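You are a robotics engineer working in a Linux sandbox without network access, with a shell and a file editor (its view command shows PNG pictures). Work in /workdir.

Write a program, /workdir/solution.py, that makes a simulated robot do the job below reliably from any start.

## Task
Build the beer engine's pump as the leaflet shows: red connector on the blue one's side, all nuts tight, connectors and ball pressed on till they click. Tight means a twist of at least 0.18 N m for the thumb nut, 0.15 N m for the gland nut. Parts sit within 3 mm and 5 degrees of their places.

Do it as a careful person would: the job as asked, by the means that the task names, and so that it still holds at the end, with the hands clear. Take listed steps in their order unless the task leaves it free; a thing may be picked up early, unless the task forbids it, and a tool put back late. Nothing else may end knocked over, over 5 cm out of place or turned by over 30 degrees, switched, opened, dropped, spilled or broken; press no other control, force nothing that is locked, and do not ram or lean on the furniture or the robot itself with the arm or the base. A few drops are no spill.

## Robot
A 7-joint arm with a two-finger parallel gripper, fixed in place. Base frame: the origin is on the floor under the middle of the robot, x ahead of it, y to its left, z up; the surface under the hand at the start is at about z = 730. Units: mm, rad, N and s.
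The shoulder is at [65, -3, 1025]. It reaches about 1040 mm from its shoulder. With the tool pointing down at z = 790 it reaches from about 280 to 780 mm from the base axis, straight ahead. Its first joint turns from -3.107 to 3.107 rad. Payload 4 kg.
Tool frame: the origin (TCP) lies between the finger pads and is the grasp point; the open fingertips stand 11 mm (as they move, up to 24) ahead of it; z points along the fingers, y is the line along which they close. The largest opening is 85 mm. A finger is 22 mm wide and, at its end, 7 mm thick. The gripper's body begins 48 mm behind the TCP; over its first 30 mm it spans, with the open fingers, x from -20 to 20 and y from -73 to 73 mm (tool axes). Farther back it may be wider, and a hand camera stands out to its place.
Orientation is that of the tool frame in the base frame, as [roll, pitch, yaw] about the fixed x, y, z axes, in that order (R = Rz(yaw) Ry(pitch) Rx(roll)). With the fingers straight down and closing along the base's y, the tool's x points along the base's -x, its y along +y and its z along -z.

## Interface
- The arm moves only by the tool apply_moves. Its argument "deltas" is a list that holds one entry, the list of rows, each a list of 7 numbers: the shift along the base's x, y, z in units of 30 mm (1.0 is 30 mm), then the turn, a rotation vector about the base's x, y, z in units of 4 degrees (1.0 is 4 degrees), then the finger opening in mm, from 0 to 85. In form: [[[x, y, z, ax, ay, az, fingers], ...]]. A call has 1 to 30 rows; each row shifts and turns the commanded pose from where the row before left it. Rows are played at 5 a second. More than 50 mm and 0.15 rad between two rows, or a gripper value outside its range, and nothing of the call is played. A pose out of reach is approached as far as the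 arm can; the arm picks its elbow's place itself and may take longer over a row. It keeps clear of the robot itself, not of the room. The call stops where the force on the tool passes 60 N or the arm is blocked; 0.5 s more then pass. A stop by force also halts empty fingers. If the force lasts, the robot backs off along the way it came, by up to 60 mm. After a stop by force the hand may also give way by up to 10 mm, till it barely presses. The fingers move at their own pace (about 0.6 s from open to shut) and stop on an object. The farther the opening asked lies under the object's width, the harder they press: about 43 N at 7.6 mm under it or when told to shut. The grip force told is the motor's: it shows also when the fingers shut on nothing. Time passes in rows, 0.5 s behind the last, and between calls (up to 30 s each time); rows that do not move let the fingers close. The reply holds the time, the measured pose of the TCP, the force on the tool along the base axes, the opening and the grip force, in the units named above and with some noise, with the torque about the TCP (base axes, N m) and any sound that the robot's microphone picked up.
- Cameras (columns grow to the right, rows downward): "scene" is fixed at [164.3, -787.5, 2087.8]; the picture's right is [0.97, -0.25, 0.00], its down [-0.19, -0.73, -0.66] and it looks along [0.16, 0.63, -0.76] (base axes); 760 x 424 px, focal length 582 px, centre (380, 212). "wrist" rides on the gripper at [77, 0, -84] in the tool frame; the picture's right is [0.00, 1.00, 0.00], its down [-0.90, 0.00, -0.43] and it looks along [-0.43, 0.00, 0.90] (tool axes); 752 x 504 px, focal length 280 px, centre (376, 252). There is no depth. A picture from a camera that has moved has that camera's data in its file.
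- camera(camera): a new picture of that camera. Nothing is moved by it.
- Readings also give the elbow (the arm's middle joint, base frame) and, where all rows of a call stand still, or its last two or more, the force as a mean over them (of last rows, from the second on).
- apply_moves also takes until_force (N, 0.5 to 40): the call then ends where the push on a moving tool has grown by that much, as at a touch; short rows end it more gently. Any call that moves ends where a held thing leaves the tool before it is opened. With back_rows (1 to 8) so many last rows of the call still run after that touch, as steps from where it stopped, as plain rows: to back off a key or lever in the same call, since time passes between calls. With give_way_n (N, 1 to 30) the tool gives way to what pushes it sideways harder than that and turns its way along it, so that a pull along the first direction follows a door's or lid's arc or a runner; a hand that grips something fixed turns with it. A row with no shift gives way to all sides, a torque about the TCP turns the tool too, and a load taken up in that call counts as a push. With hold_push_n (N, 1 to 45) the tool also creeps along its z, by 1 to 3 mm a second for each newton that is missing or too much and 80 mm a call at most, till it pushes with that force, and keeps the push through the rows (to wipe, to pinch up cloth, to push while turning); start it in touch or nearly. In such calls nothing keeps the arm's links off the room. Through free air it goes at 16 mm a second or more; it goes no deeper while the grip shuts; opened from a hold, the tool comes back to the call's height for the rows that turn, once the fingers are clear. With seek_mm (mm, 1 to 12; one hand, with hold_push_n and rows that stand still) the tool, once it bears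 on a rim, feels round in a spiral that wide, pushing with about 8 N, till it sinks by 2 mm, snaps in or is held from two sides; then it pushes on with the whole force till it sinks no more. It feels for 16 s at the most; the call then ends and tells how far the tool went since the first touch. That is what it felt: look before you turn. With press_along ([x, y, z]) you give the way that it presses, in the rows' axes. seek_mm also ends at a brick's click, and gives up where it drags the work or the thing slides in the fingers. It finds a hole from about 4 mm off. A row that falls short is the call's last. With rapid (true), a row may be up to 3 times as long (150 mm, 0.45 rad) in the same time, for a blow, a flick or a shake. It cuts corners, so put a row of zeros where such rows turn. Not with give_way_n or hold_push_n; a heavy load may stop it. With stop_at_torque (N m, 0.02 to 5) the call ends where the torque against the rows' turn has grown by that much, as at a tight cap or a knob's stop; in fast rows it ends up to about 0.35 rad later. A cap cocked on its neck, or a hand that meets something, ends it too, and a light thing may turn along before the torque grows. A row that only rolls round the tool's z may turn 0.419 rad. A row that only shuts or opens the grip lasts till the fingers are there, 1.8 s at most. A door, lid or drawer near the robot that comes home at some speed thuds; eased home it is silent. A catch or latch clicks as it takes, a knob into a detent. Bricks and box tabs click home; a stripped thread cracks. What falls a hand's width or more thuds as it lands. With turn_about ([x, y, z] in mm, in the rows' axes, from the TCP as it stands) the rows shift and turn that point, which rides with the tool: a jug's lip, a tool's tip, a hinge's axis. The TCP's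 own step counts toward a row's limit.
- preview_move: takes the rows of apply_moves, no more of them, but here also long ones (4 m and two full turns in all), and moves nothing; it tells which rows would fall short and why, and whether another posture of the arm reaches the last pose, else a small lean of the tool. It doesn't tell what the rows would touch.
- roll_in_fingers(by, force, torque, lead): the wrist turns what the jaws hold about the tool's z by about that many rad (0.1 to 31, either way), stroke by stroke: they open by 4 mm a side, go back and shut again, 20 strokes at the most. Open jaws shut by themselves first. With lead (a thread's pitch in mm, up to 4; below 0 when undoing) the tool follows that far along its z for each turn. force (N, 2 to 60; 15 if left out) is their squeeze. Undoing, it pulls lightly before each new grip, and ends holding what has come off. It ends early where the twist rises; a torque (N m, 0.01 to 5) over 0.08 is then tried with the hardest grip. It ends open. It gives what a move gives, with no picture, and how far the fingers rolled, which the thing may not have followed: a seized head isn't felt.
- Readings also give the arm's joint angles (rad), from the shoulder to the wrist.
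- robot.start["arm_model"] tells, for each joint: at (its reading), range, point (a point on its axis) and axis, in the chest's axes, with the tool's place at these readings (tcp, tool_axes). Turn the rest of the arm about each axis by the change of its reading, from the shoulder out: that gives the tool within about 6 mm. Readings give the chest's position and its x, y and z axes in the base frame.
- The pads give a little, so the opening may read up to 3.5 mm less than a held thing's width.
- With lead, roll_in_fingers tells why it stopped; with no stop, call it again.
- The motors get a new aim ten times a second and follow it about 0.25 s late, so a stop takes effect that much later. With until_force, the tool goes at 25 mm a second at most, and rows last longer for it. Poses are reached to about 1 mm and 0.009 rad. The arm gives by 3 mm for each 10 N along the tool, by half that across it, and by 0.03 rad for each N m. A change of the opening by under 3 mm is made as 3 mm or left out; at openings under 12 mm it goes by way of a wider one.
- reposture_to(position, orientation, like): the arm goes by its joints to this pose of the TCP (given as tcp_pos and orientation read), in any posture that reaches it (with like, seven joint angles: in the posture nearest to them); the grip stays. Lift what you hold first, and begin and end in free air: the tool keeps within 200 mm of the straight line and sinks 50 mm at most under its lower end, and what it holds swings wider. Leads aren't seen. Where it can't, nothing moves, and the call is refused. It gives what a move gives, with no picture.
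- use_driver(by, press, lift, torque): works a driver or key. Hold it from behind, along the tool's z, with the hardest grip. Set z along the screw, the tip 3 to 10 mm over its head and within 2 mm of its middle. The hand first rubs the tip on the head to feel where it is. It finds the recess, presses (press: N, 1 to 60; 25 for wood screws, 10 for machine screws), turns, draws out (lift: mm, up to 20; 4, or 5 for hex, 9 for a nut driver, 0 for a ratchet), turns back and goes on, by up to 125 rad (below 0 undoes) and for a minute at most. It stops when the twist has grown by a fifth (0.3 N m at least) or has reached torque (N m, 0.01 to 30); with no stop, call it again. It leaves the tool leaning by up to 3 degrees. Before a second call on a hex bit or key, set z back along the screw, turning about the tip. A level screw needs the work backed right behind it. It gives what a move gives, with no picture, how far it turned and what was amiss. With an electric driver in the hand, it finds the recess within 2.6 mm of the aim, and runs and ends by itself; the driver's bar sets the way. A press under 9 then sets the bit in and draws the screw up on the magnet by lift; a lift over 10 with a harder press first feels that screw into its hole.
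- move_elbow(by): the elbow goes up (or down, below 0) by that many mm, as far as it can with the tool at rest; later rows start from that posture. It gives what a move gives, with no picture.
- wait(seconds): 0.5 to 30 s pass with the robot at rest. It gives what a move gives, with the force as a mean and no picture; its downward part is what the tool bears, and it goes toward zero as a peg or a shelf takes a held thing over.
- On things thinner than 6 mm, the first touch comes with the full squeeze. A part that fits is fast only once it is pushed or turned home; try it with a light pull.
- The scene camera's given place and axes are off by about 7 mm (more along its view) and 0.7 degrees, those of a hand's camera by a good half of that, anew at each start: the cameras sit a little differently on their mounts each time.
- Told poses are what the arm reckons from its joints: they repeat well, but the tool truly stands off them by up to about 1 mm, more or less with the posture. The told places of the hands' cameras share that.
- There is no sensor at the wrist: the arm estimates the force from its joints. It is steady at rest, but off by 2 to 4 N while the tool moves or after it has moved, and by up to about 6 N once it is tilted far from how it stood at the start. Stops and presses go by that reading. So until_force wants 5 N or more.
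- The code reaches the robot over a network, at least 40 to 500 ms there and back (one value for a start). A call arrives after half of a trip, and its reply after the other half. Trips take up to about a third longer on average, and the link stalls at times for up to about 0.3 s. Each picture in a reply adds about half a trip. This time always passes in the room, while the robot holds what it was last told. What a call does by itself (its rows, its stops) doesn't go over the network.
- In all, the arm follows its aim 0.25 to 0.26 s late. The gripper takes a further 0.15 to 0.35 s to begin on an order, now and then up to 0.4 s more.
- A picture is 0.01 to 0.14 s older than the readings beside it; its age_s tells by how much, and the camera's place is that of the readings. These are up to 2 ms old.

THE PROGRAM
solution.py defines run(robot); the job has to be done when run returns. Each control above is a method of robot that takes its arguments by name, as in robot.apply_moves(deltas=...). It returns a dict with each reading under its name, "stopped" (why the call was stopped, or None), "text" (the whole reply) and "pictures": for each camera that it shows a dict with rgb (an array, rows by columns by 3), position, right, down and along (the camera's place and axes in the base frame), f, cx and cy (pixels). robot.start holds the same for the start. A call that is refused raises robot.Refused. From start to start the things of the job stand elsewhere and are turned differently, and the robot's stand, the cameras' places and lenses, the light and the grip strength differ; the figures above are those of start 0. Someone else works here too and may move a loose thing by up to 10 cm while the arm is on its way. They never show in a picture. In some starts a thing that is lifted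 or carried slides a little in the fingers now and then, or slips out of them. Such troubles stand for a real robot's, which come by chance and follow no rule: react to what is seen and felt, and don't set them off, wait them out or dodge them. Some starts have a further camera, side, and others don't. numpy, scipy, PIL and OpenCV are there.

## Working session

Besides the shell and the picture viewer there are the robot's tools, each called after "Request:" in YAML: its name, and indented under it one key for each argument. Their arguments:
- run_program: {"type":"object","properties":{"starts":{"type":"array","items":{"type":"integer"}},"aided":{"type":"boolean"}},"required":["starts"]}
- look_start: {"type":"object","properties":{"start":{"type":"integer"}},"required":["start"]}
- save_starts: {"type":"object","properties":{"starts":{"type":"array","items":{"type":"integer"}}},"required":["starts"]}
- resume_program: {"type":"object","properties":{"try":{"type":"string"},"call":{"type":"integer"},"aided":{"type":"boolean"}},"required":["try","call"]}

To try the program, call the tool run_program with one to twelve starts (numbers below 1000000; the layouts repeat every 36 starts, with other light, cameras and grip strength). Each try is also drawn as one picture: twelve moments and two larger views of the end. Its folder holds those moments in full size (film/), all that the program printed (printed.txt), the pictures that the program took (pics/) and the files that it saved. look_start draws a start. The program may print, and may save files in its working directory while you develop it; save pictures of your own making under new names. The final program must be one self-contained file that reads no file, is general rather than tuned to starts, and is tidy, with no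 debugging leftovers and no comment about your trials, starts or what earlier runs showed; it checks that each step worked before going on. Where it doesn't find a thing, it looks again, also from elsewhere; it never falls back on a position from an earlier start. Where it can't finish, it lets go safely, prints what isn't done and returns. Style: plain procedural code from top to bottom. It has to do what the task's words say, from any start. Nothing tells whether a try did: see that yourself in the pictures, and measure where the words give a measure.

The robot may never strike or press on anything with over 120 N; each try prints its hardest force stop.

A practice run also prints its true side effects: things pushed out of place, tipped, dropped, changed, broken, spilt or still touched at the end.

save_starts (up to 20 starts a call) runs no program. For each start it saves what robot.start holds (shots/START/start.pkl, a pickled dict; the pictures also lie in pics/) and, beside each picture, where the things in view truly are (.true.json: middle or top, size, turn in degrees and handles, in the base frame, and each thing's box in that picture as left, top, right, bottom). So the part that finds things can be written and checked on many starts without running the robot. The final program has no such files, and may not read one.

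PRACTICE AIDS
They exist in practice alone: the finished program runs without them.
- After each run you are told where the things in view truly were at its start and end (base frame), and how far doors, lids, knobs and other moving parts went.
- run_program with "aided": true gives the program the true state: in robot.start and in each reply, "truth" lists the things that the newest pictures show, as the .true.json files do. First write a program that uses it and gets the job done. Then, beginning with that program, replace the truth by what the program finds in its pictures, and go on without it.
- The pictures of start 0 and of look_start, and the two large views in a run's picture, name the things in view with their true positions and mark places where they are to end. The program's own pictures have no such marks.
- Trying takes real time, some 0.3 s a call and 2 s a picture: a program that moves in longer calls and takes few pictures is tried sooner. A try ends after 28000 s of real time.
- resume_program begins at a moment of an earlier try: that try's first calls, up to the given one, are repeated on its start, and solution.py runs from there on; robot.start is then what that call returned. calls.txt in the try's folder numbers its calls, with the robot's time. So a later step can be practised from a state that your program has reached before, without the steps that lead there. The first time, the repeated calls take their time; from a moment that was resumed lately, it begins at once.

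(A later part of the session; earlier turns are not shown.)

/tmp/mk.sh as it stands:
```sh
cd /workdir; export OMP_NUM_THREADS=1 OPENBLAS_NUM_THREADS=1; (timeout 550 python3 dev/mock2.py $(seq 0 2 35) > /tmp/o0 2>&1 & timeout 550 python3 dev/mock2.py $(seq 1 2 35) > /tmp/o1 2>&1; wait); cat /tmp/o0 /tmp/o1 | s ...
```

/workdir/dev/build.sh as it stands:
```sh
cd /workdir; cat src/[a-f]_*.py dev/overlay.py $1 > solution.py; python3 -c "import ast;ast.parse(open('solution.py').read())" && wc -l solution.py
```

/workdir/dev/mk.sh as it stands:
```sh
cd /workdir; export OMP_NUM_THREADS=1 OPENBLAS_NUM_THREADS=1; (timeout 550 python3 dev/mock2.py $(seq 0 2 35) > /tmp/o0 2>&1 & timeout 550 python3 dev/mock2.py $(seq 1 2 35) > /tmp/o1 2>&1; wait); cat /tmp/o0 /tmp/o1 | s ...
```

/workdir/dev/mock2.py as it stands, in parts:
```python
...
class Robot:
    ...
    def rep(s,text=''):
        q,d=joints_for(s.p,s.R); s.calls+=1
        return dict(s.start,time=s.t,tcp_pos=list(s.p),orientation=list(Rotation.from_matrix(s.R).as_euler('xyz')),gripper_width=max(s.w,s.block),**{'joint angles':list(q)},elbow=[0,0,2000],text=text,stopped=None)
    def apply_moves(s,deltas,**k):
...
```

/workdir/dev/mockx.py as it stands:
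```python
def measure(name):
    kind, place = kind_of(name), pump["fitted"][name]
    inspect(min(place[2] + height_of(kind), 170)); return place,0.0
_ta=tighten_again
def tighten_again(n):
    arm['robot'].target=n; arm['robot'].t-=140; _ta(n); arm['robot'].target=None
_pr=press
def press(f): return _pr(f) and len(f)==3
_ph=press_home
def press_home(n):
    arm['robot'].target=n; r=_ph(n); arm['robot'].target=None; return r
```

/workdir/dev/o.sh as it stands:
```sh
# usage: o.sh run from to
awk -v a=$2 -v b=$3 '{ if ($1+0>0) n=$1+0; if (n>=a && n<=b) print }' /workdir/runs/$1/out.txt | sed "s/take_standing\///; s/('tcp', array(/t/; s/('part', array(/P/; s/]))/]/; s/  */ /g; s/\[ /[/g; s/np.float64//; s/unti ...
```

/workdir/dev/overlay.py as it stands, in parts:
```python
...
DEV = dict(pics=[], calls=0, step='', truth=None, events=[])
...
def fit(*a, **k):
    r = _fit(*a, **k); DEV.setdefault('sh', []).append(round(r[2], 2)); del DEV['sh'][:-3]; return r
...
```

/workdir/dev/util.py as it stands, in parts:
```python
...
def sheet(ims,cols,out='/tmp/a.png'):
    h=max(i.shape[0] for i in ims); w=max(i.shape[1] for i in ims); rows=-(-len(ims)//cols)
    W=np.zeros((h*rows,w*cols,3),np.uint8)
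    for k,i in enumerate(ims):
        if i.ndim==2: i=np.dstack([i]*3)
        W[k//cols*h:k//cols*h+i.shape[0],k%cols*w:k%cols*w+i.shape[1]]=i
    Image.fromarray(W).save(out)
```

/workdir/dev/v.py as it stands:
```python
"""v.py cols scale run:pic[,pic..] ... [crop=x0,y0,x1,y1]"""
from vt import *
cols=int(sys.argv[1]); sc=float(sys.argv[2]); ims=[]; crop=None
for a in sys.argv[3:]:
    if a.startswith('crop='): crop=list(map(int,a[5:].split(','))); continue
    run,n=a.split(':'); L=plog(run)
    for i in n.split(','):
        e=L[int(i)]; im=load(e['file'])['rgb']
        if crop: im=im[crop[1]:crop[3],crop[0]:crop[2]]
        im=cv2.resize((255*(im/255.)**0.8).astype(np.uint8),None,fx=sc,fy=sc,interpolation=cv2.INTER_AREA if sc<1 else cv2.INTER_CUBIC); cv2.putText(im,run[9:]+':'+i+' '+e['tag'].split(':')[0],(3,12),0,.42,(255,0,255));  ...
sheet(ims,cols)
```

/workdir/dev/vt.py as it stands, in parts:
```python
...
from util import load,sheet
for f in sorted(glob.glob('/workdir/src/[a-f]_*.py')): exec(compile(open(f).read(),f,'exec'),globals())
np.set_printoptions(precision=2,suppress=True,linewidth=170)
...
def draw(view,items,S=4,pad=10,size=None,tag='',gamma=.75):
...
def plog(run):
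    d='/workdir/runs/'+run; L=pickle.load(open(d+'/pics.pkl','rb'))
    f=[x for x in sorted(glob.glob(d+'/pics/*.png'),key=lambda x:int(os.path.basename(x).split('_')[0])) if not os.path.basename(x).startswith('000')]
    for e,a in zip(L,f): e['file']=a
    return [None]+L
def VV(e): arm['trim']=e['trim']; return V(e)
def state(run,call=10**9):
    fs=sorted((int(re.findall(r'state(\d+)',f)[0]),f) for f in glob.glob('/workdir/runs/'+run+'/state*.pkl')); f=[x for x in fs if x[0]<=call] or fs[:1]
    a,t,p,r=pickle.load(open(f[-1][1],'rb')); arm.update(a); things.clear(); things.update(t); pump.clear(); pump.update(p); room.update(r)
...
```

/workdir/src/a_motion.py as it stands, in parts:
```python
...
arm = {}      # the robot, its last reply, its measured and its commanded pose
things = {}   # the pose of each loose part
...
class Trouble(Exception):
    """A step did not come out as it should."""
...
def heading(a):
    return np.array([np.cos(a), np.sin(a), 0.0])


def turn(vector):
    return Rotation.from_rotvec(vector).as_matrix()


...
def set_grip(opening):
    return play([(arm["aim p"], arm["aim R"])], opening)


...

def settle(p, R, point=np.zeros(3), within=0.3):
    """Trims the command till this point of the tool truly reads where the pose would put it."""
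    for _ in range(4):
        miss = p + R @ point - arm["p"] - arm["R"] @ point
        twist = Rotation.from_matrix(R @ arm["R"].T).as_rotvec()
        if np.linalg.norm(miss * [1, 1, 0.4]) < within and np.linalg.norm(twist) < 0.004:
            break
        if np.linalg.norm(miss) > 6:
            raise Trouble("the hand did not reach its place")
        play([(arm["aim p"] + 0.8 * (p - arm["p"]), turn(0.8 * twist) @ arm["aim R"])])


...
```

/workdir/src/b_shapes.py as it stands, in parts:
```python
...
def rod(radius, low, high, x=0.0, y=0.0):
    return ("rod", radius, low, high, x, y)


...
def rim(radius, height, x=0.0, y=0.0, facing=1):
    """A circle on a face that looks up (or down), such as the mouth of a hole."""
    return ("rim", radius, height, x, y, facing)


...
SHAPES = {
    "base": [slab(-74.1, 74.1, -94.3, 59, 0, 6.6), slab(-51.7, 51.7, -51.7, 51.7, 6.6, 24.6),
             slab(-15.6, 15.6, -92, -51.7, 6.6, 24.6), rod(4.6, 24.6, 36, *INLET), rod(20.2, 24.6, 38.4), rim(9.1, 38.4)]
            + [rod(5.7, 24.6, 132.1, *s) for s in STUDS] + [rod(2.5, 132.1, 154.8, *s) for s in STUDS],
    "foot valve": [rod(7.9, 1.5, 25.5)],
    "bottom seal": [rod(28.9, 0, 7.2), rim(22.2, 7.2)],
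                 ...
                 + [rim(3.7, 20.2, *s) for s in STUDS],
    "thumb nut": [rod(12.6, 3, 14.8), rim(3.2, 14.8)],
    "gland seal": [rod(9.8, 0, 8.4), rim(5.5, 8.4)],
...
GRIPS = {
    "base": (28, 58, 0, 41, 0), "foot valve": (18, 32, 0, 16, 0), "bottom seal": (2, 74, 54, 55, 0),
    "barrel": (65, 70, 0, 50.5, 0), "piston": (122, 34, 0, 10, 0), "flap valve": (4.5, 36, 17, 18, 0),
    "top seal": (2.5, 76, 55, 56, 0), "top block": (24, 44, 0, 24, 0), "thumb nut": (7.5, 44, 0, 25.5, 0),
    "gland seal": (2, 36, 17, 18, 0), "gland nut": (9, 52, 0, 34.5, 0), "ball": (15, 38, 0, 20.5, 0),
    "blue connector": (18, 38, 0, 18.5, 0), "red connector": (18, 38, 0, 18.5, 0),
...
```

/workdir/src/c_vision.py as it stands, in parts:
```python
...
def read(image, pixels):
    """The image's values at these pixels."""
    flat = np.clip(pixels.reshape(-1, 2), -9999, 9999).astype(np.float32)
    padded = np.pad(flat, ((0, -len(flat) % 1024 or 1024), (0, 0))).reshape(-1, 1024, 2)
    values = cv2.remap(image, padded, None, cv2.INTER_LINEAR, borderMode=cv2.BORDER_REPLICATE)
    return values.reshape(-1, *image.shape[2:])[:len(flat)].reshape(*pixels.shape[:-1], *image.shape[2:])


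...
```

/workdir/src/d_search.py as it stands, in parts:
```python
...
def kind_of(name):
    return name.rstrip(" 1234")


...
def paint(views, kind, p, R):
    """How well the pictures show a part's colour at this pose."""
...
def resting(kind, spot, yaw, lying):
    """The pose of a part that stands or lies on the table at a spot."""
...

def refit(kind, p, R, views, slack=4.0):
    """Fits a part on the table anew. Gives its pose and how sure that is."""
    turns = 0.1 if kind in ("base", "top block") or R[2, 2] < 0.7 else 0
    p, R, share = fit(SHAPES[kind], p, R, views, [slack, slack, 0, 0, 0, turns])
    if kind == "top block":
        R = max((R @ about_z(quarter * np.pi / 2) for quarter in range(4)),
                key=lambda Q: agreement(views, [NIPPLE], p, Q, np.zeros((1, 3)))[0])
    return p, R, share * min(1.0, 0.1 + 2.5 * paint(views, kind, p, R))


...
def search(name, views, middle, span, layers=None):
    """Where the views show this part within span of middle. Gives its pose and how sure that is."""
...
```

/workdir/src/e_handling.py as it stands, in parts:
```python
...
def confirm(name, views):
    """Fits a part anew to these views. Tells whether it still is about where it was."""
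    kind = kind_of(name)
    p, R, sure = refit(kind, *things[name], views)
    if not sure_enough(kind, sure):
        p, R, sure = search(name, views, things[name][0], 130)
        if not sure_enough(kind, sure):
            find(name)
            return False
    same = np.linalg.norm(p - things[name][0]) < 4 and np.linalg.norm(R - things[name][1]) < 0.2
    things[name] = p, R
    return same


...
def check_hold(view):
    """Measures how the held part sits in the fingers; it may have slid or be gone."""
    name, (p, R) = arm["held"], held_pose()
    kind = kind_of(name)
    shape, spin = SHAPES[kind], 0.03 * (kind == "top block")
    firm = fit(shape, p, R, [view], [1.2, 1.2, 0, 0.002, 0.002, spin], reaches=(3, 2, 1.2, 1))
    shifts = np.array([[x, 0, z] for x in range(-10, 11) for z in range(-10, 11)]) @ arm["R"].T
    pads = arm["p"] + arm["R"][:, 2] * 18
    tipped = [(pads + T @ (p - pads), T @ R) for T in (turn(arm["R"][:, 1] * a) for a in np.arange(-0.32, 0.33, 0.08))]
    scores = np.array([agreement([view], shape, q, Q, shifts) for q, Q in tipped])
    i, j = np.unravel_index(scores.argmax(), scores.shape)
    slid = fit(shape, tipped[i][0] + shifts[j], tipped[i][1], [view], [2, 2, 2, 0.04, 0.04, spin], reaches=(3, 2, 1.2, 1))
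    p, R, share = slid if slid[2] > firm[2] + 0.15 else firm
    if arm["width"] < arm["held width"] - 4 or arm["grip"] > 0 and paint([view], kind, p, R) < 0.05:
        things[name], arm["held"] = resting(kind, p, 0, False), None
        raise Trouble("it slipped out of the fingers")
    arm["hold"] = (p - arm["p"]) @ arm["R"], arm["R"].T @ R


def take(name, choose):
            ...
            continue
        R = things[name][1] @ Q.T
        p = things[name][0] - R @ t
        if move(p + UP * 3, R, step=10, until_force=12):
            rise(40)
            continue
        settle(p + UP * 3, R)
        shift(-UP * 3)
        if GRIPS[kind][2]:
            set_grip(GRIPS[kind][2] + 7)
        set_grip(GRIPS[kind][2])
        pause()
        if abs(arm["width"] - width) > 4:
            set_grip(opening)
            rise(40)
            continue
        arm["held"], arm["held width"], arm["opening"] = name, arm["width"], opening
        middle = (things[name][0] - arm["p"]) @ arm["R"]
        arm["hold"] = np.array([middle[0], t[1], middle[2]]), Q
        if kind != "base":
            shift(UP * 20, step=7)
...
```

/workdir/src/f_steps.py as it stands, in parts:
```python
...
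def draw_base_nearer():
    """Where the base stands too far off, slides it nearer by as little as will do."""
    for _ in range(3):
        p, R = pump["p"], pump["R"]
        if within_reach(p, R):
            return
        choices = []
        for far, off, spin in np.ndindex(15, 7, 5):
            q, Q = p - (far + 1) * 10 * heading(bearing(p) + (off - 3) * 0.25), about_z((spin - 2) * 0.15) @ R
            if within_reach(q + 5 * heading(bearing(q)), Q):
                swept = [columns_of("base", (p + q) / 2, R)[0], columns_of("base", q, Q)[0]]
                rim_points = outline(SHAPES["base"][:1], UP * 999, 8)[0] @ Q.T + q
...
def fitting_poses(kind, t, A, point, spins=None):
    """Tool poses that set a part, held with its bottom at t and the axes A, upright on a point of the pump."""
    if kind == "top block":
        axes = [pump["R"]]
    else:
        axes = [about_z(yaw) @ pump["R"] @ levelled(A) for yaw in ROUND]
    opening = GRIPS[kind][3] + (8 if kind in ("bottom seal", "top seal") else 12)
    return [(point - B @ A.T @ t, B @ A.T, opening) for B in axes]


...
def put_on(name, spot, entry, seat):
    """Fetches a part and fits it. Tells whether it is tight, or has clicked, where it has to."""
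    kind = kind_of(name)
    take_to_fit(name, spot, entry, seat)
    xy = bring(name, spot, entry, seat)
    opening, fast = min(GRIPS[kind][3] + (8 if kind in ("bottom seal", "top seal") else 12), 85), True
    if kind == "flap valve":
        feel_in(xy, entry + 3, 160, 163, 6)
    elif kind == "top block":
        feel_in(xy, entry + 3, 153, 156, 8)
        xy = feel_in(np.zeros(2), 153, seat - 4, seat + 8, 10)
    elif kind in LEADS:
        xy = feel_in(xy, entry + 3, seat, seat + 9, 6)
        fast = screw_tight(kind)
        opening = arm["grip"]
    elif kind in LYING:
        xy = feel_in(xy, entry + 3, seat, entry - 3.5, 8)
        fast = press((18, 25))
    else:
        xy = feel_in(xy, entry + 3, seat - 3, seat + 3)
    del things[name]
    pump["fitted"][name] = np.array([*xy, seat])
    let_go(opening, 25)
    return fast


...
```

```bash
cd /workdir; bash dev/o.sh 017_start86 126 245 150 | grep -v " pic \|lf/travel\|take/travel"
```

```text
 > refit_pump 0.31 [433.34 282.93 730. ] 0.8
 > measure bottom seal None 0.26
== barrel 128
 > confirm barrel True [176.77 535.69 730. ] [0. 0. 1.] 0.64
 > confirm barrel True [177.08 536.07 730. ] [0. 0. 1.] 0.58
 > confirm barrel True [176.95 535.9 730. ] [0. 0. 1.] 0.59
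 133 181s take uf=12 t[175.3, 535.9, 817.5] F [-0.6 -0.7 1.1] w 70.7 0.1 q [0.14 -0.13 0.92 0.14] 
 138 184s take t[177.1, 535.7, 815.7] F [-1.4 0.3 0. ] w 70.7 0.1 q [0.14 -0.13 0.91 0.14] 
 139 186s take/set_grip t[176.7, 535.9, 816. ] F [-0.5 0. 0.4] w 50.7 30.7 q [0.14 -0.12 0.92 0.13] 
 140 187s take/pause wait t[176.7, 535.9, 816. ] F [-0.4 -0.1 0.4] w 50.7 30.9 q [0.14 -0.12 0.92 0.13] 
 141 188s take P[21.36, -358.86, 19.5 ] F [-0.2 -0.9 -1.1] w 50.7 30.7 q [0.14 -0.11 0.96 0.13] 
 > check_hold barrel [0.1 -0.19 86. ] [0. 0. -1.] [0.63, 0.68]
 143 192s bring/travel P[1.86, -1.12, 184.9 ] F [-1.3 1.2 0.1] w 50.7 30.7 q [0.37 -0.16 1.26 0.23] 
 144 193s bring/travel P[1.78, -0.74, 163.8 ] F [-0.1 0.2 -0.7] w 50.7 30.4 q [0.4 -0.18 1.2 0.25] 
 > check_hold barrel [0.3 0.28 86. ] [0. 0. -1.] [0.65, 0.66]
 > refit_pump 0.35 [433.35 283.15 730. ] 0.78
 > sight barrel [-0.49 0.16] 0.59
 146 198s bring/hold_at uf=10 P[0.55, -0.97, 75. ] F [-0.4 0.2 1.1] w 50.7 30.6 q [0.35 -0.22 0.96 0.29] 
 > check_hold barrel [0.16 0.21 86. ] [0. 0. -1.] [0.69, 0.7]
 > sight barrel [-0.63 0.1 ] 0.56
 152 202s feel_in/hold_at uf=10 P[0.5 , -1.78, 55.5 ] F [-0.4 -0.4 -0.3] w 50.7 30.5 q [0.34 -0.24 0.9 0.3 ] 
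 157 208s feel_in/lower uf=7 P[-0.96, 0.26, 31.7 ] F [-0.3 -0.3 1.2] w 50.7 30.8 q [0.35 -0.27 0.84 0.33] 
 158 209s let_go/set_grip t[434. , 283.1, 848. ] F [-0.6 -0.3 0.5] w 62.9 0.0 q [0.35 -0.27 0.84 0.33] 
 159 210s let_go/rise t[433.2, 282.8, 872.8] F [-1. -0.3 -0.7] w 62.9 0.0 q [0.36 -0.24 0.9 0.3 ] 
 > refit_pump 0.26 [433.47 282.99 730. ] 0.78
 > measure barrel (([-0.45, -0.03, 25.72]), (0.0023753997768627758)) 0.65
== piston 163
 > confirm piston True [302.02 355.47 730. ] [0. 0. 1.] 0.76
 > confirm piston True [302.43 355.23 730. ] [0. 0. 1.] 0.82
 > confirm piston True [302.34 355.29 730. ] [0. 0. 1.] 0.79
 168 223s take uf=12 t[301.2, 355.6, 878.4] F [-1.1 0.7 1.5] w 33.5 0.0 q [0.25 -0.15 0.85 0.23] 
 173 227s take t[302.3, 355.2, 876.4] F [-1.2 -0.8 0.1] w 34.1 0.2 q [0.25 -0.16 0.84 0.22] 
 174 228s take/set_grip t[302.4, 355.2, 876.5] F [-1.2 -0.8 0. ] w 9.6 30.9 q [0.25 -0.16 0.84 0.22] 
 175 229s take/pause wait t[302.3, 355.2, 876.5] F [-1.2 -0.8 0. ] w 9.6 31.0 q [0.25 -0.16 0.84 0.22] 
 176 230s take P[48.03, -141.45, 20.9 ] F [-1.8 -0.4 -1.8] w 9.6 30.5 q [0.26 -0.14 0.9 0.21] 
 > check_hold piston [-0.5 0.14 146.5 ] [0. 0. -1.] [0.79, 0.78]
 178 233s bring/travel P[1.01, -0.99, 185. ] F [-0.8 0.1 -0.6] w 9.6 30.9 q [0.43 -0.16 1.45 0.24] 
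 179 234s bring/travel P[0.74, -0.86, 154.3 ] F [-0.3 -0.5 0.2] w 9.6 30.8 q [0.41 -0.16 1.35 0.24] 
 > check_hold piston [-0.78 -0.02 146.5 ] [0. 0. -1.] [0.76, 0.78]
 > refit_pump 0.41 [433.2 283.09 730. ] 0.81
 > sight piston [-0.63 -0.46] 0.48
 181 236s feel_in/hold_at uf=10 P[0.75, -1.18, 132.3 ] F [-1. -1.1 -0.4] w 9.6 31.2 q [0.41 -0.17 1.29 0.25] 
 186 246s feel_in/lower uf=7 P[-0.17, 0.54, 42.6 ] F [-0.8 -0.4 0.3] w 9.6 30.9 q [0.39 -0.21 1.04 0.29] 
 187 247s feel_in/lower uf=7 P[-0.68, 1.03, 41. ] F [-1.2 0.2 0.9] w 9.6 30.5 q [0.39 -0.21 1.03 0.28] stopped in row 2: the force on the tool changed
 188 248s let_go/set_grip t[434.7, 283.9, 917.5] F [-0.8 0.3 1. ] w 22.1 0.0 q [0.39 -0.21 1.03 0.28] 
 189 249s let_go/rise t[434.3, 283.6, 942.9] F [-0.4 -0.2 -0.7] w 22.1 0.1 q [0.39 -0.19 1.1 0.27] 
 > refit_pump 0.1 [433.37 282.98 730. ] 0.83
 > measure piston (([-0.94, 1.05, 39.79]), (0.0006377723609490543)) 0.63
== flap valve 193
 > confirm flap valve True [464.78 449.69 730. ] [0. 0. 1.] 0.79
 > confirm flap valve True [464.69 449.71 730. ] [0. 0. 1.] 0.72
 > confirm flap valve True [464.71 449.71 730. ] [0. 0. 1.] 0.75
 200 262s take uf=12 t[464.3, 450.2, 761.8] F [-0.2 -1.2 1.2] w 35.9 0.1 q [0.23 -0.24 0.95 0.19] 
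 205 266s take t[464.2, 449.9, 758.3] F [-1.2 -0.7 0.4] w 35.9 0.1 q [0.23 -0.24 0.95 0.2 ] 
 206 267s take/set_grip t[464.2, 449.9, 758.5] F [-1.2 -0.7 0.4] w 23.9 0.0 q [0.23 -0.24 0.95 0.2 ] 
 207 269s take/set_grip t[464.3, 449.9, 758.8] F [-1.1 -0.9 0.9] w 16.9 4.7 q [0.23 -0.24 0.95 0.2 ] 
 208 270s take/pause wait t[464.3, 449.9, 758.8] F [-1. -0.8 1. ] w 16.9 5.0 q [0.23 -0.24 0.95 0.2 ] 
 209 271s take P[-134.19, -103.55, 20.31] F [-1.3 -0.7 -0.4] w 16.9 5.3 q [0.23 -0.24 0.98 0.19] 
 > check_hold flap valve [0.41 -0.54 28.8 ] [-0. 0. -1.] [0.52, 0.64]
 211 274s bring/travel P[0.04, -0.5 , 225.71] F [0.1 0.3 -0.9] w 16.9 4.3 q [0.34 -0.16 1.21 0.23] 
 > check_hold flap valve [0.48 -0.18 28.8 ] [-0. 0. -1.] [0.55, 0.5]
 > refit_pump 0.42 [433.65 283.04 730. ] 0.82
 > sight flap valve [-1.03 1.15] 0.74
 213 276s feel_in/hold_at uf=10 P[-0.74, 0.22, 203.5 ] F [0. -0.5 0.1] w 16.9 4.7 q [0.34 -0.17 1.15 0.24] 
 216 281s feel_in/lower uf=6 P[-1.01, 1.17, 160.6 ] F [-0.6 -0.4 1. ] w 22.1 18.2 q [0.32 -0.18 1.03 0.25] 
 217 282s let_go/set_grip t[434.7, 282.3, 919.4] F [-0.5 -0.4 1.1] w 29.9 0.0 q [0.32 -0.18 1.03 0.25] heard: thud
 218 283s let_go/rise t[434.9, 282.3, 944.3] F [-0.4 0.8 -0.6] w 29.9 0.0 q [0.32 -0.16 1.1 0.24] 
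 > refit_pump 0.26 [433.27 282.85 730. ] 0.81
 > measure flap valve (([-0.95, 1.36, 76.51]), (0.02101130135812909)) 0.47
== top seal 222
 > confirm top seal True [591.41 394.09 730. ] [0. 0. 1.] 0.9
 > confirm top seal True [591.97 394.39 730. ] [0. 0. 1.] 0.78
 > confirm top seal True [591.83 394.32 730. ] [0. 0. 1.] 0.79
 229 297s take uf=12 t[589.7, 393.4, 758.5] F [-0.7 -0.2 0.2] w 75.9 0.1 q [0.07 -0.36 0.23 0.41] 
 234 301s take t[590. , 392.1, 754.5] F [-1.6 -0.5 1.1] w 75.9 0.1 q [0.06 -0.37 0.23 0.41] 
 235 302s take/set_grip t[589.9, 392.1, 754.6] F [-1.6 -0.5 1.1] w 61.9 0.1 q [0.06 -0.37 0.23 0.41] 
 236 304s take/set_grip t[590. , 392.2, 754.9] F [-1.4 -0.6 1.5] w 53.6 1.3 q [0.06 -0.37 0.23 0.41] 
 237 305s take/pause wait t[589.8, 392.2, 754.7] F [-1.5 -0.5 1.3] w 54.1 1.1 q [0.06 -0.37 0.23 0.41] 
 238 306s take P[-192.81, 23.29, 20.39] F [-0.2 -1.1 -0.8] w 56.4 0.0 q [0.08 -0.36 0.27 0.39] 
 > check_hold top seal [-8.08 0.7 23.52] [0.43 0. -0.9 ] [0.49, 0.54]
 240 310s bring/travel P[-0.35, -0.69, 229.63] F [-0.7 -0.4 0.1] w 56.4 0.0 q [0.23 -0.2 0.53 0.3 ] 
 241 311s bring/travel P[-0.43, -0.77, 214.81] F [-1.1 -1. 0.8] w 56.4 0.0 q [0.22 -0.23 0.48 0.32] 
top seal: it slipped out of the fingers
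 243 312s make_safe/rise t[430.2, 282.4, 1000.9] F [-0.4 -0.2 -0.6] w 56.4 0.0 q [0.23 -0.17 0.59 0.26] 
== top seal 243
 > confirm thumb nut 1 True [311.57 243.18 730. ] [0. 0. 1.] 0.77
```

```bash
cd /workdir; cat > dev/t12.py <<'E'
from vt import *
import collections
rng=np.random.default_rng(0); S=collections.defaultdict(list); F=collections.defaultdict(list); P=collections.defaultdict(list); PF=collections.defaultdict(list)
for d in sorted(glob.glob('runs/017_*')):
    run=d[5:]; L=plog(run); state(run); n=0
    for e in L[1:]:
        if e['held'] or not re.search(r'take/(look_from/)?look$',e['tag']): continue
        c=e['p']+e['R'][:,2]*(140 if 'look_from' in e['tag'] else 45)
        name=min(e['things'],key=lambda k:np.linalg.norm((e['things'][k][0]-c)[:2])); k=kind_of(name); p,R=e['things'][name]
        if np.linalg.norm((p-c)[:2])>40 or len(S[k])>40: continue
        v=VV(e); sl=[4,4,0,0,0,0.1*(k in('base','top block') or R[2,2]<.7)]
        q,Q,s=fit(SHAPES[k],p,R,[v],sl); S[k].append(s); P[k].append(paint([v],k,q,Q))
        for i in range(2):
            q,Q,s=fit(SHAPES[k],p+heading(rng.uniform(0,6.3))*rng.uniform(10,60),R,[v],sl)
            if np.linalg.norm(q-p)>4: F[k].append(s); PF[k].append(paint([v],k,q,Q))
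for k in S: print(k,len(S[k]),'true',np.percentile(S[k],[0,10,50]),'false',np.percentile(F[k],[50,90,100]),'paint',np.percentile(P[k],[0,10,50]),np.percentile(PF[k],[50,90,100]))
E
python3 dev/t12.py; python3 dev/v.py 4 1.6 crop=276,180,476,360 017_start103:30,31 017_start86:44,45,46,52,53,35 && echo ok
```

```text
foot valve 41 true [0.49 0.57 0.79] false [0.23 0.38 0.53] paint [0.07 0.08 0.38] [0.   0.   0.38]
bottom seal 41 true [0.12 0.8  0.89] false [0.29 0.37 0.5 ] paint [0.04 0.08 0.37] [0.25 0.33 0.42]
thumb nut 28 true [0.69 0.78 0.86] false [0.21 0.36 0.47] paint [0.09 0.1  0.47] [0.02 0.18 0.38]
gland seal 28 true [0.78 0.86 0.89] false [0.17 0.33 0.44] paint [0.07 0.09 0.55] [0.   0.03 0.18]
ball 9 true [0.2  0.21 0.7 ] false [0.24 0.35 0.44] paint [0.05 0.2  0.45] [0.07 0.67 0.91]
flap valve 4 true [0.72 0.75 0.81] false [0.23 0.32 0.32] paint [0.3  0.34 0.59] [0.   0.12 0.21]
blue connector 8 true [0.8  0.81 0.85] false [0.18 0.29 0.35] paint [0.3  0.31 0.65] [0.   0.03 0.08]
base 28 true [0.7  0.77 0.8 ] false [0.2  0.27 0.37] paint [0.1  0.14 0.3 ] [0.3  0.49 0.75]
gland nut 6 true [0.69 0.72 0.82] false [0.29 0.4  0.45] paint [0.16 0.19 0.74] [0.1  0.41 0.43]
barrel 6 true [0.58 0.61 0.68] false [0.18 0.21 0.23] paint [0.02 0.02 0.22] [0.05 0.18 0.3 ]
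piston 6 true [0.76 0.79 0.92] false [0.3  0.47 0.55] paint [0.31 0.36 0.52] [0.14 0.44 0.48]
top seal 4 true [0.78 0.81 0.88] false [0.33 0.48 0.5 ] paint [0.5  0.52 0.71] [0.08 0.22 0.27]
top block 24 true [0.66 0.68 0.76] false [0.18 0.34 0.43] paint [0.09 0.13 0.35] [0.27 0.57 0.69]
red connector 2 true [0.88 0.88 0.89] false [0.22 0.32 0.36] paint [0.6  0.61 0.67] [0. 0. 0.]
ok
```

View /tmp/a.png

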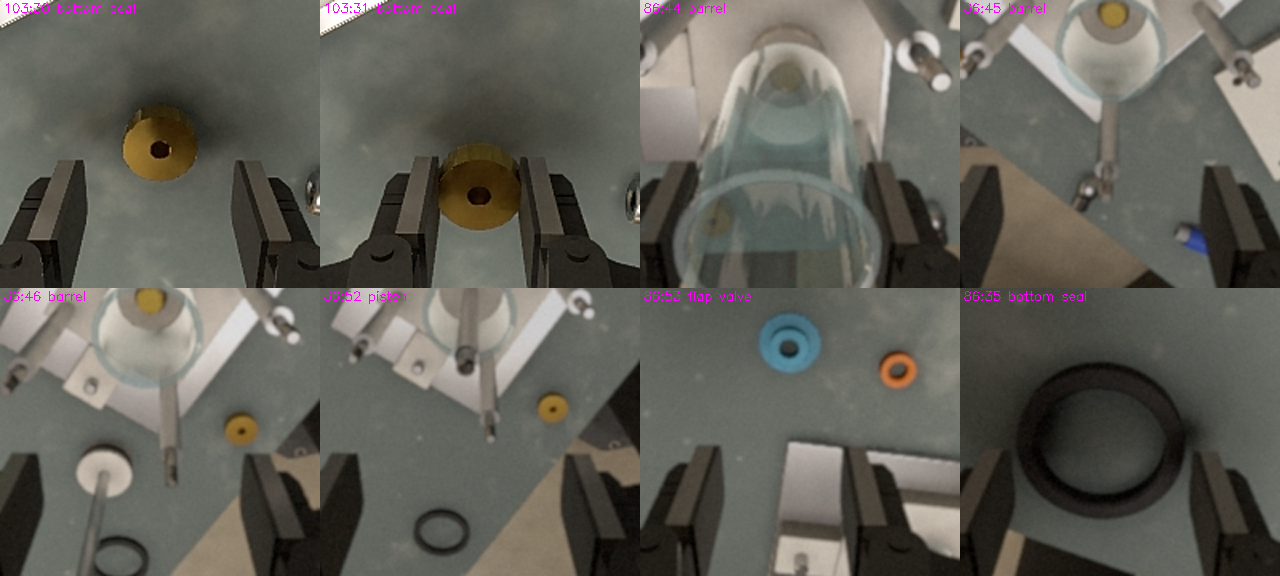

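```bash
cd /workdir; cat > dev/t13.py <<'E'
from vt import *
E=[]
for d in sorted(glob.glob('runs/017_*')):
    run=d[5:]; L=plog(run)
    for i,e in enumerate(L[1:],1):
        if e['held'] and e['held'].startswith('thumb') and e['tag'].endswith('take/look'): E.append((VV(e),e,VV(L[i-1]),VV(L[i-2])))
print(len(E)); ims=[]
def score(shape):
    a=[];b=[];X=[]
    for v,e,v1,v2 in E:
        t,Q=e['hold']; p,R=e['p']+e['R']@t,e['R']@Q
        q,_,s=fit(shape,p,R,[v],[1.2,1.2,0,0,0,0],reaches=(3,2,1.2,1)); a.append(s); X.append((q-p)@e['R'])
        b.append(fit(shape,*e['things'][e['held']],[v1,v2],[2,2,0,0,0,0])[2])
    return np.mean(a),np.mean(b),np.mean(X,0),np.std(X,0)
for r,lo,hi,h in [(12.6,3,14.8,3.2),(12.6,0,14.8,3.2),(12.6,5,14.8,3.2),(12.6,6,14.8,3.2),(12.6,5,14,3.2),(12.3,5,14.8,3.2),(12.9,5,14.8,3.2),(12.6,4,14.8,3.2),(12.6,5,14.8,2.9),(12.6,5,14.8,3.5),(12.3,3,14.8,3.2),(12.3,3,14,3.2)]:
    print(r,lo,hi,h,*score([rod(r,lo,hi),rim(h,hi)]))
for v,e,v1,v2 in E[:6]:
    t,Q=e['hold']; p,R=e['p']+e['R']@t,e['R']@Q
    ims.append(draw(v,[(SHAPES['thumb nut'],p,R)],size=400))
sheet(ims,3)
E
python3 dev/t13.py
```

```text
8
12.6 3 14.8 3.2 0.7048741326177965 0.8274200251893401 [-0.19  0.01 -0.01] [0.4  0.2  0.02]
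12.6 0 14.8 3.2 0.673114172099206 0.7829597057566775 [-0.01  0.05 -0.01] [0.33 0.2  0.01]
12.6 5 14.8 3.2 0.8696924063546323 0.8644383623995582 [-0.06  0.01 -0.  ] [0.36 0.19 0.01]
12.6 6 14.8 3.2 0.8226355355872315 0.8594205678981264 [ 0.13  0.03 -0.  ] [0.34 0.19 0.  ]
12.6 5 14 3.2 0.8349829325795755 0.8589872178841296 [-0.43  0.04 -0.01] [0.31 0.16 0.02]
12.3 5 14.8 3.2 0.8742277757446693 0.8240053772787375 [0.11 0.02 0.  ] [0.32 0.14 0.01]
12.9 5 14.8 3.2 0.7361934817053419 0.792517638335702 [-0.38  0.01 -0.01] [0.38 0.2  0.03]
12.6 4 14.8 3.2 0.810435205556966 0.8541756077956792 [-0.24  0.02 -0.  ] [0.38 0.2  0.01]
12.6 5 14.8 2.9 0.835249469407384 0.8547354513139442 [-0.07  0.06 -0.  ] [0.36 0.21 0.01]
12.6 5 14.8 3.5 0.871610467407591 0.8513923968116816 [-0.1   0.03 -0.  ] [0.39 0.2  0.01]
12.3 3 14.8 3.2 0.7881850079890442 0.8110462749894267 [-0.12  0.03 -0.  ] [0.36 0.18 0.01]
12.3 3 14 3.2 0.8576172962865509 0.8042291063036098 [-0.58  0.01 -0.01] [0.34 0.15 0.02]
```

View /tmp/a.png

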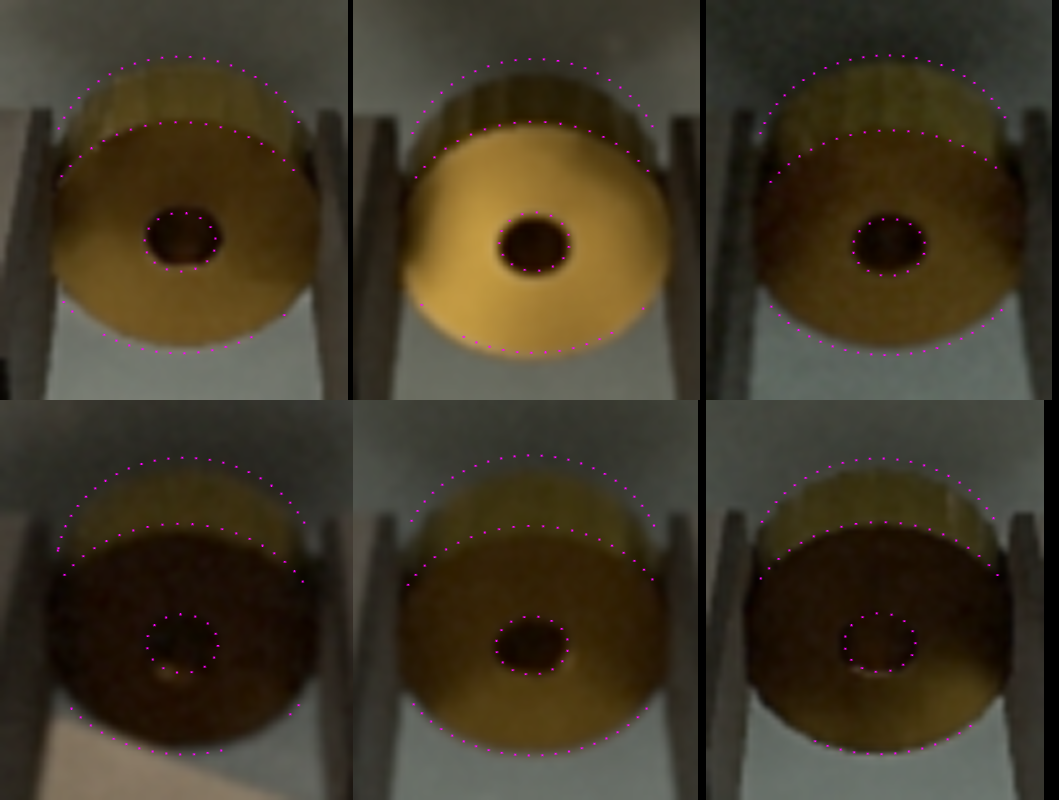

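```bash
cd /workdir; cat > dev/ed.py <<'E'
A,B,C,D,E_,F=['/workdir/src/'+x for x in 'a_motion.py b_shapes.py c_vision.py d_search.py e_handling.py f_steps.py'.split()]
def sub(f,a,b,n=1):
    s=open(f).read(); assert s.count(a)>=1,(f,a); open(f,'w').write(s.replace(a,b,n))
def fn(f,name,new):
    """replace a whole top-level function"""
    import re
    s=open(f).read(); i=s.index('def '+name+'('); m=re.search(r'\n\n\n(?=\S)|\n\Z',s[i:]); j=i+m.start()
    new=new.strip('\n')
    open(f,'w').write(s[:i]+new+s[j:] if new else s[:i].rstrip('\n')+s[j:])
E
python3 - <<'E'
exec(open('/workdir/dev/ed.py').read())
sub(B,'[rod(12.6, 3, 14.8), rim(3.2, 14.8)]','[rod(12.5, 5, 14.8), rim(3.3, 14.8)]')
sub(B,'(2, 74, 54, 55, 0)','(1.5, 74, 46, 47, 0)'); sub(B,'(2.5, 76, 55, 56, 0)','(2, 76, 47, 48, 0)')
sub(B,'(4.5, 36, 17, 18, 0)','(4.5, 36, 16, 17, 0)'); sub(B,'(2, 36, 17, 18, 0)','(2, 36, 15, 16, 0)')
sub(A,'''def settle(p, R, point=np.zeros(3), within=0.3):''','''def settle(p, R, point=np.zeros(3), within=0.5):''')
sub(A,'''    for _ in range(4):
        miss = p''','''    for _ in range(3):
        miss = p''')
sub(A,'np.linalg.norm(twist) < 0.004','np.linalg.norm(twist) < 0.009')
sub(A,'0.8 * (p - arm["p"]), turn(0.8 * twist)','0.7 * (p - arm["p"]), turn(0.7 * twist)')
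sub(D,'''    return p, R, share * min(1.0, 0.1 + 2.5 * paint(views, kind, p, R))''','''    return p, R, share * np.clip(0.1 + 2.5 * paint(views, kind, p, R), 0.78 * shaded, 1.0)''')
sub(D,'''def refit(kind, p, R, views, slack=4.0):
    """Fits a part on the table anew. Gives its pose and how sure that is."""''','''def refit(kind, p, R, views, shaded=False):
    """Fits a part on the table anew. Gives its pose and how sure that is; in the hand's shade its colour counts less."""''')
sub(D,'[slack, slack, 0, 0, 0, turns]','[4, 4, 0, 0, 0, turns]')
sub(E_,'refit(kind, *things[name], views)','refit(kind, *things[name], views, True)')
sub(E_,'''    p, R, share = slid if slid[2] > firm[2] + 0.15 else firm
    if arm["width"] < arm["held width"] - 4 or arm["grip"] > 0 and paint([view], kind, p, R) < 0.05:
        things[name], arm["held"] = resting(kind, p, 0, False), None
        raise Trouble("it slipped out of the fingers")
    arm["hold"] = (p - arm["p"]) @ arm["R"], arm["R"].T @ R''','''    p, R, share = slid if slid[2] > firm[2] + 0.15 else firm
    if arm["width"] < arm["held width"] - 4 or arm["reply"]["grip_force"] < 0.8:
        arm["held"] = None
        raise Trouble("it slipped out of the fingers")
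    if kind not in ("bottom seal", "top seal"):
        arm["hold"] = (p - arm["p"]) @ arm["R"], arm["R"].T @ R''')
sub(E_,'''        if GRIPS[kind][2]:
            set_grip(GRIPS[kind][2] + 7)
''','')
sub(E_,'if abs(arm["width"] - width) > 4:','if abs(arm["width"] - width) > 4 or arm["reply"]["grip_force"] < 1:')
sub(F,'opening = GRIPS[kind][3] + (8 if kind in ("bottom seal", "top seal") else 12)\n','opening = GRIPS[kind][1] - 7\n')
sub(F,'min(GRIPS[kind][3] + (8 if kind in ("bottom seal", "top seal") else 12), 85), True','GRIPS[kind][1] - 7, True')
E
cat > dev/x1.py <<'E'
import random
_c=random.SystemRandom().choice([49,45,40]); GRIPS['bottom seal']=(1.5,74,_c,_c+1,0); GRIPS['top seal']=(2,76,_c+1,_c+2,0); DEV['events'].append('squeeze %d'%_c)
E
bash dev/mk.sh | grep -v '!'; bash dev/build.sh dev/x1.py
```

```text
foot valve: it could not be gripped
foot valve: it could not be gripped
foot valve: it could not be gripped
0 robot 189 s, pics 36, calls 169, cpu 1, fitted 0 extra: {}
Traceback (most recent call last):
  File "/workdir/dev/mock2.py", line 84, in <module>
    try: run(r)
         ~~~^^^
  File "/workdir/src/f_steps.py", line 399, in run
    draw_base_nearer()
    ~~~~~~~~~~~~~~~~^^
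  File "/workdir/src/f_steps.py", line 127, in draw_base_nearer
    gripped = take("base", lambda: any_grasp("base"))
  File "/workdir/dev/mock2.py", line 72, in take
    r.fitting=False; ok=_take(name,ch); takes.append(name) if ok else 0; return ok
                        ~~~~~^^^^^^^^^
  File "/workdir/src/e_handling.py", line 249, in take
    raise Trouble("it could not be gripped")
Trouble: it could not be gripped
2 robot 76 s, pics 12, calls 57, cpu 3, fitted 0 extra: {}
Traceback (most recent call last):
  File "/workdir/dev/mock2.py", line 84, in <module>
    try: run(r)
         ~~~^^^
  File "/workdir/src/f_steps.py", line 399, in run
    draw_base_nearer()
    ~~~~~~~~~~~~~~~~^^
  File "/workdir/src/f_steps.py", line 124, in draw_base_nearer
    move_aside(name)
    ~~~~~~~~~~^^^^^^
  File "/workdir/src/e_handling.py", line 329, in move_aside
    take_anyhow(name)
    ~~~~~~~~~~~^^^^^^
  File "/workdir/src/e_handling.py", line 315, in take_anyhow
    if take(name, lambda: any_grasp(name)):
       ~~~~^^^^^^^^^^^^^^^^^^^^^^^^^^^^^^^
  File "/workdir/dev/mock2.py", line 72, in take
    r.fitting=False; ok=_take(name,ch); takes.append(name) if ok else 0; return ok
                        ~~~~~^^^^^^^^^
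  File "/workdir/src/e_handling.py", line 249, in take
    raise Trouble("it could not be gripped")
Trouble: it could not be gripped
4 robot 67 s, pics 12, calls 56, cpu 3, fitted 0 extra: {}
foot valve: it could not be gripped
foot valve: it could not be gripped
foot valve: it could not be gripped
6 robot 189 s, pics 36, calls 169, cpu 1, fitted 0 extra: {}
Traceback (most recent call last):
  File "/workdir/dev/mock2.py", line 84, in <module>
    try: run(r)
         ~~~^^^
  File "/workdir/src/f_steps.py", line 400, in run
    clear_pump()
    ~~~~~~~~~~^^
  File "/workdir/src/f_steps.py", line 146, in clear_pump
    move_aside(name)
    ~~~~~~~~~~^^^^^^
  File "/workdir/src/e_handling.py", line 329, in move_aside
    take_anyhow(name)
    ~~~~~~~~~~~^^^^^^
0
1593 solution.py
```

```bash
cd /workdir; sed -i "s/text=text,stopped=None)/text=text,stopped=None,grip_force=5)/" dev/mock2.py; bash dev/mk.sh | grep -v '!'
```

```text
36
```

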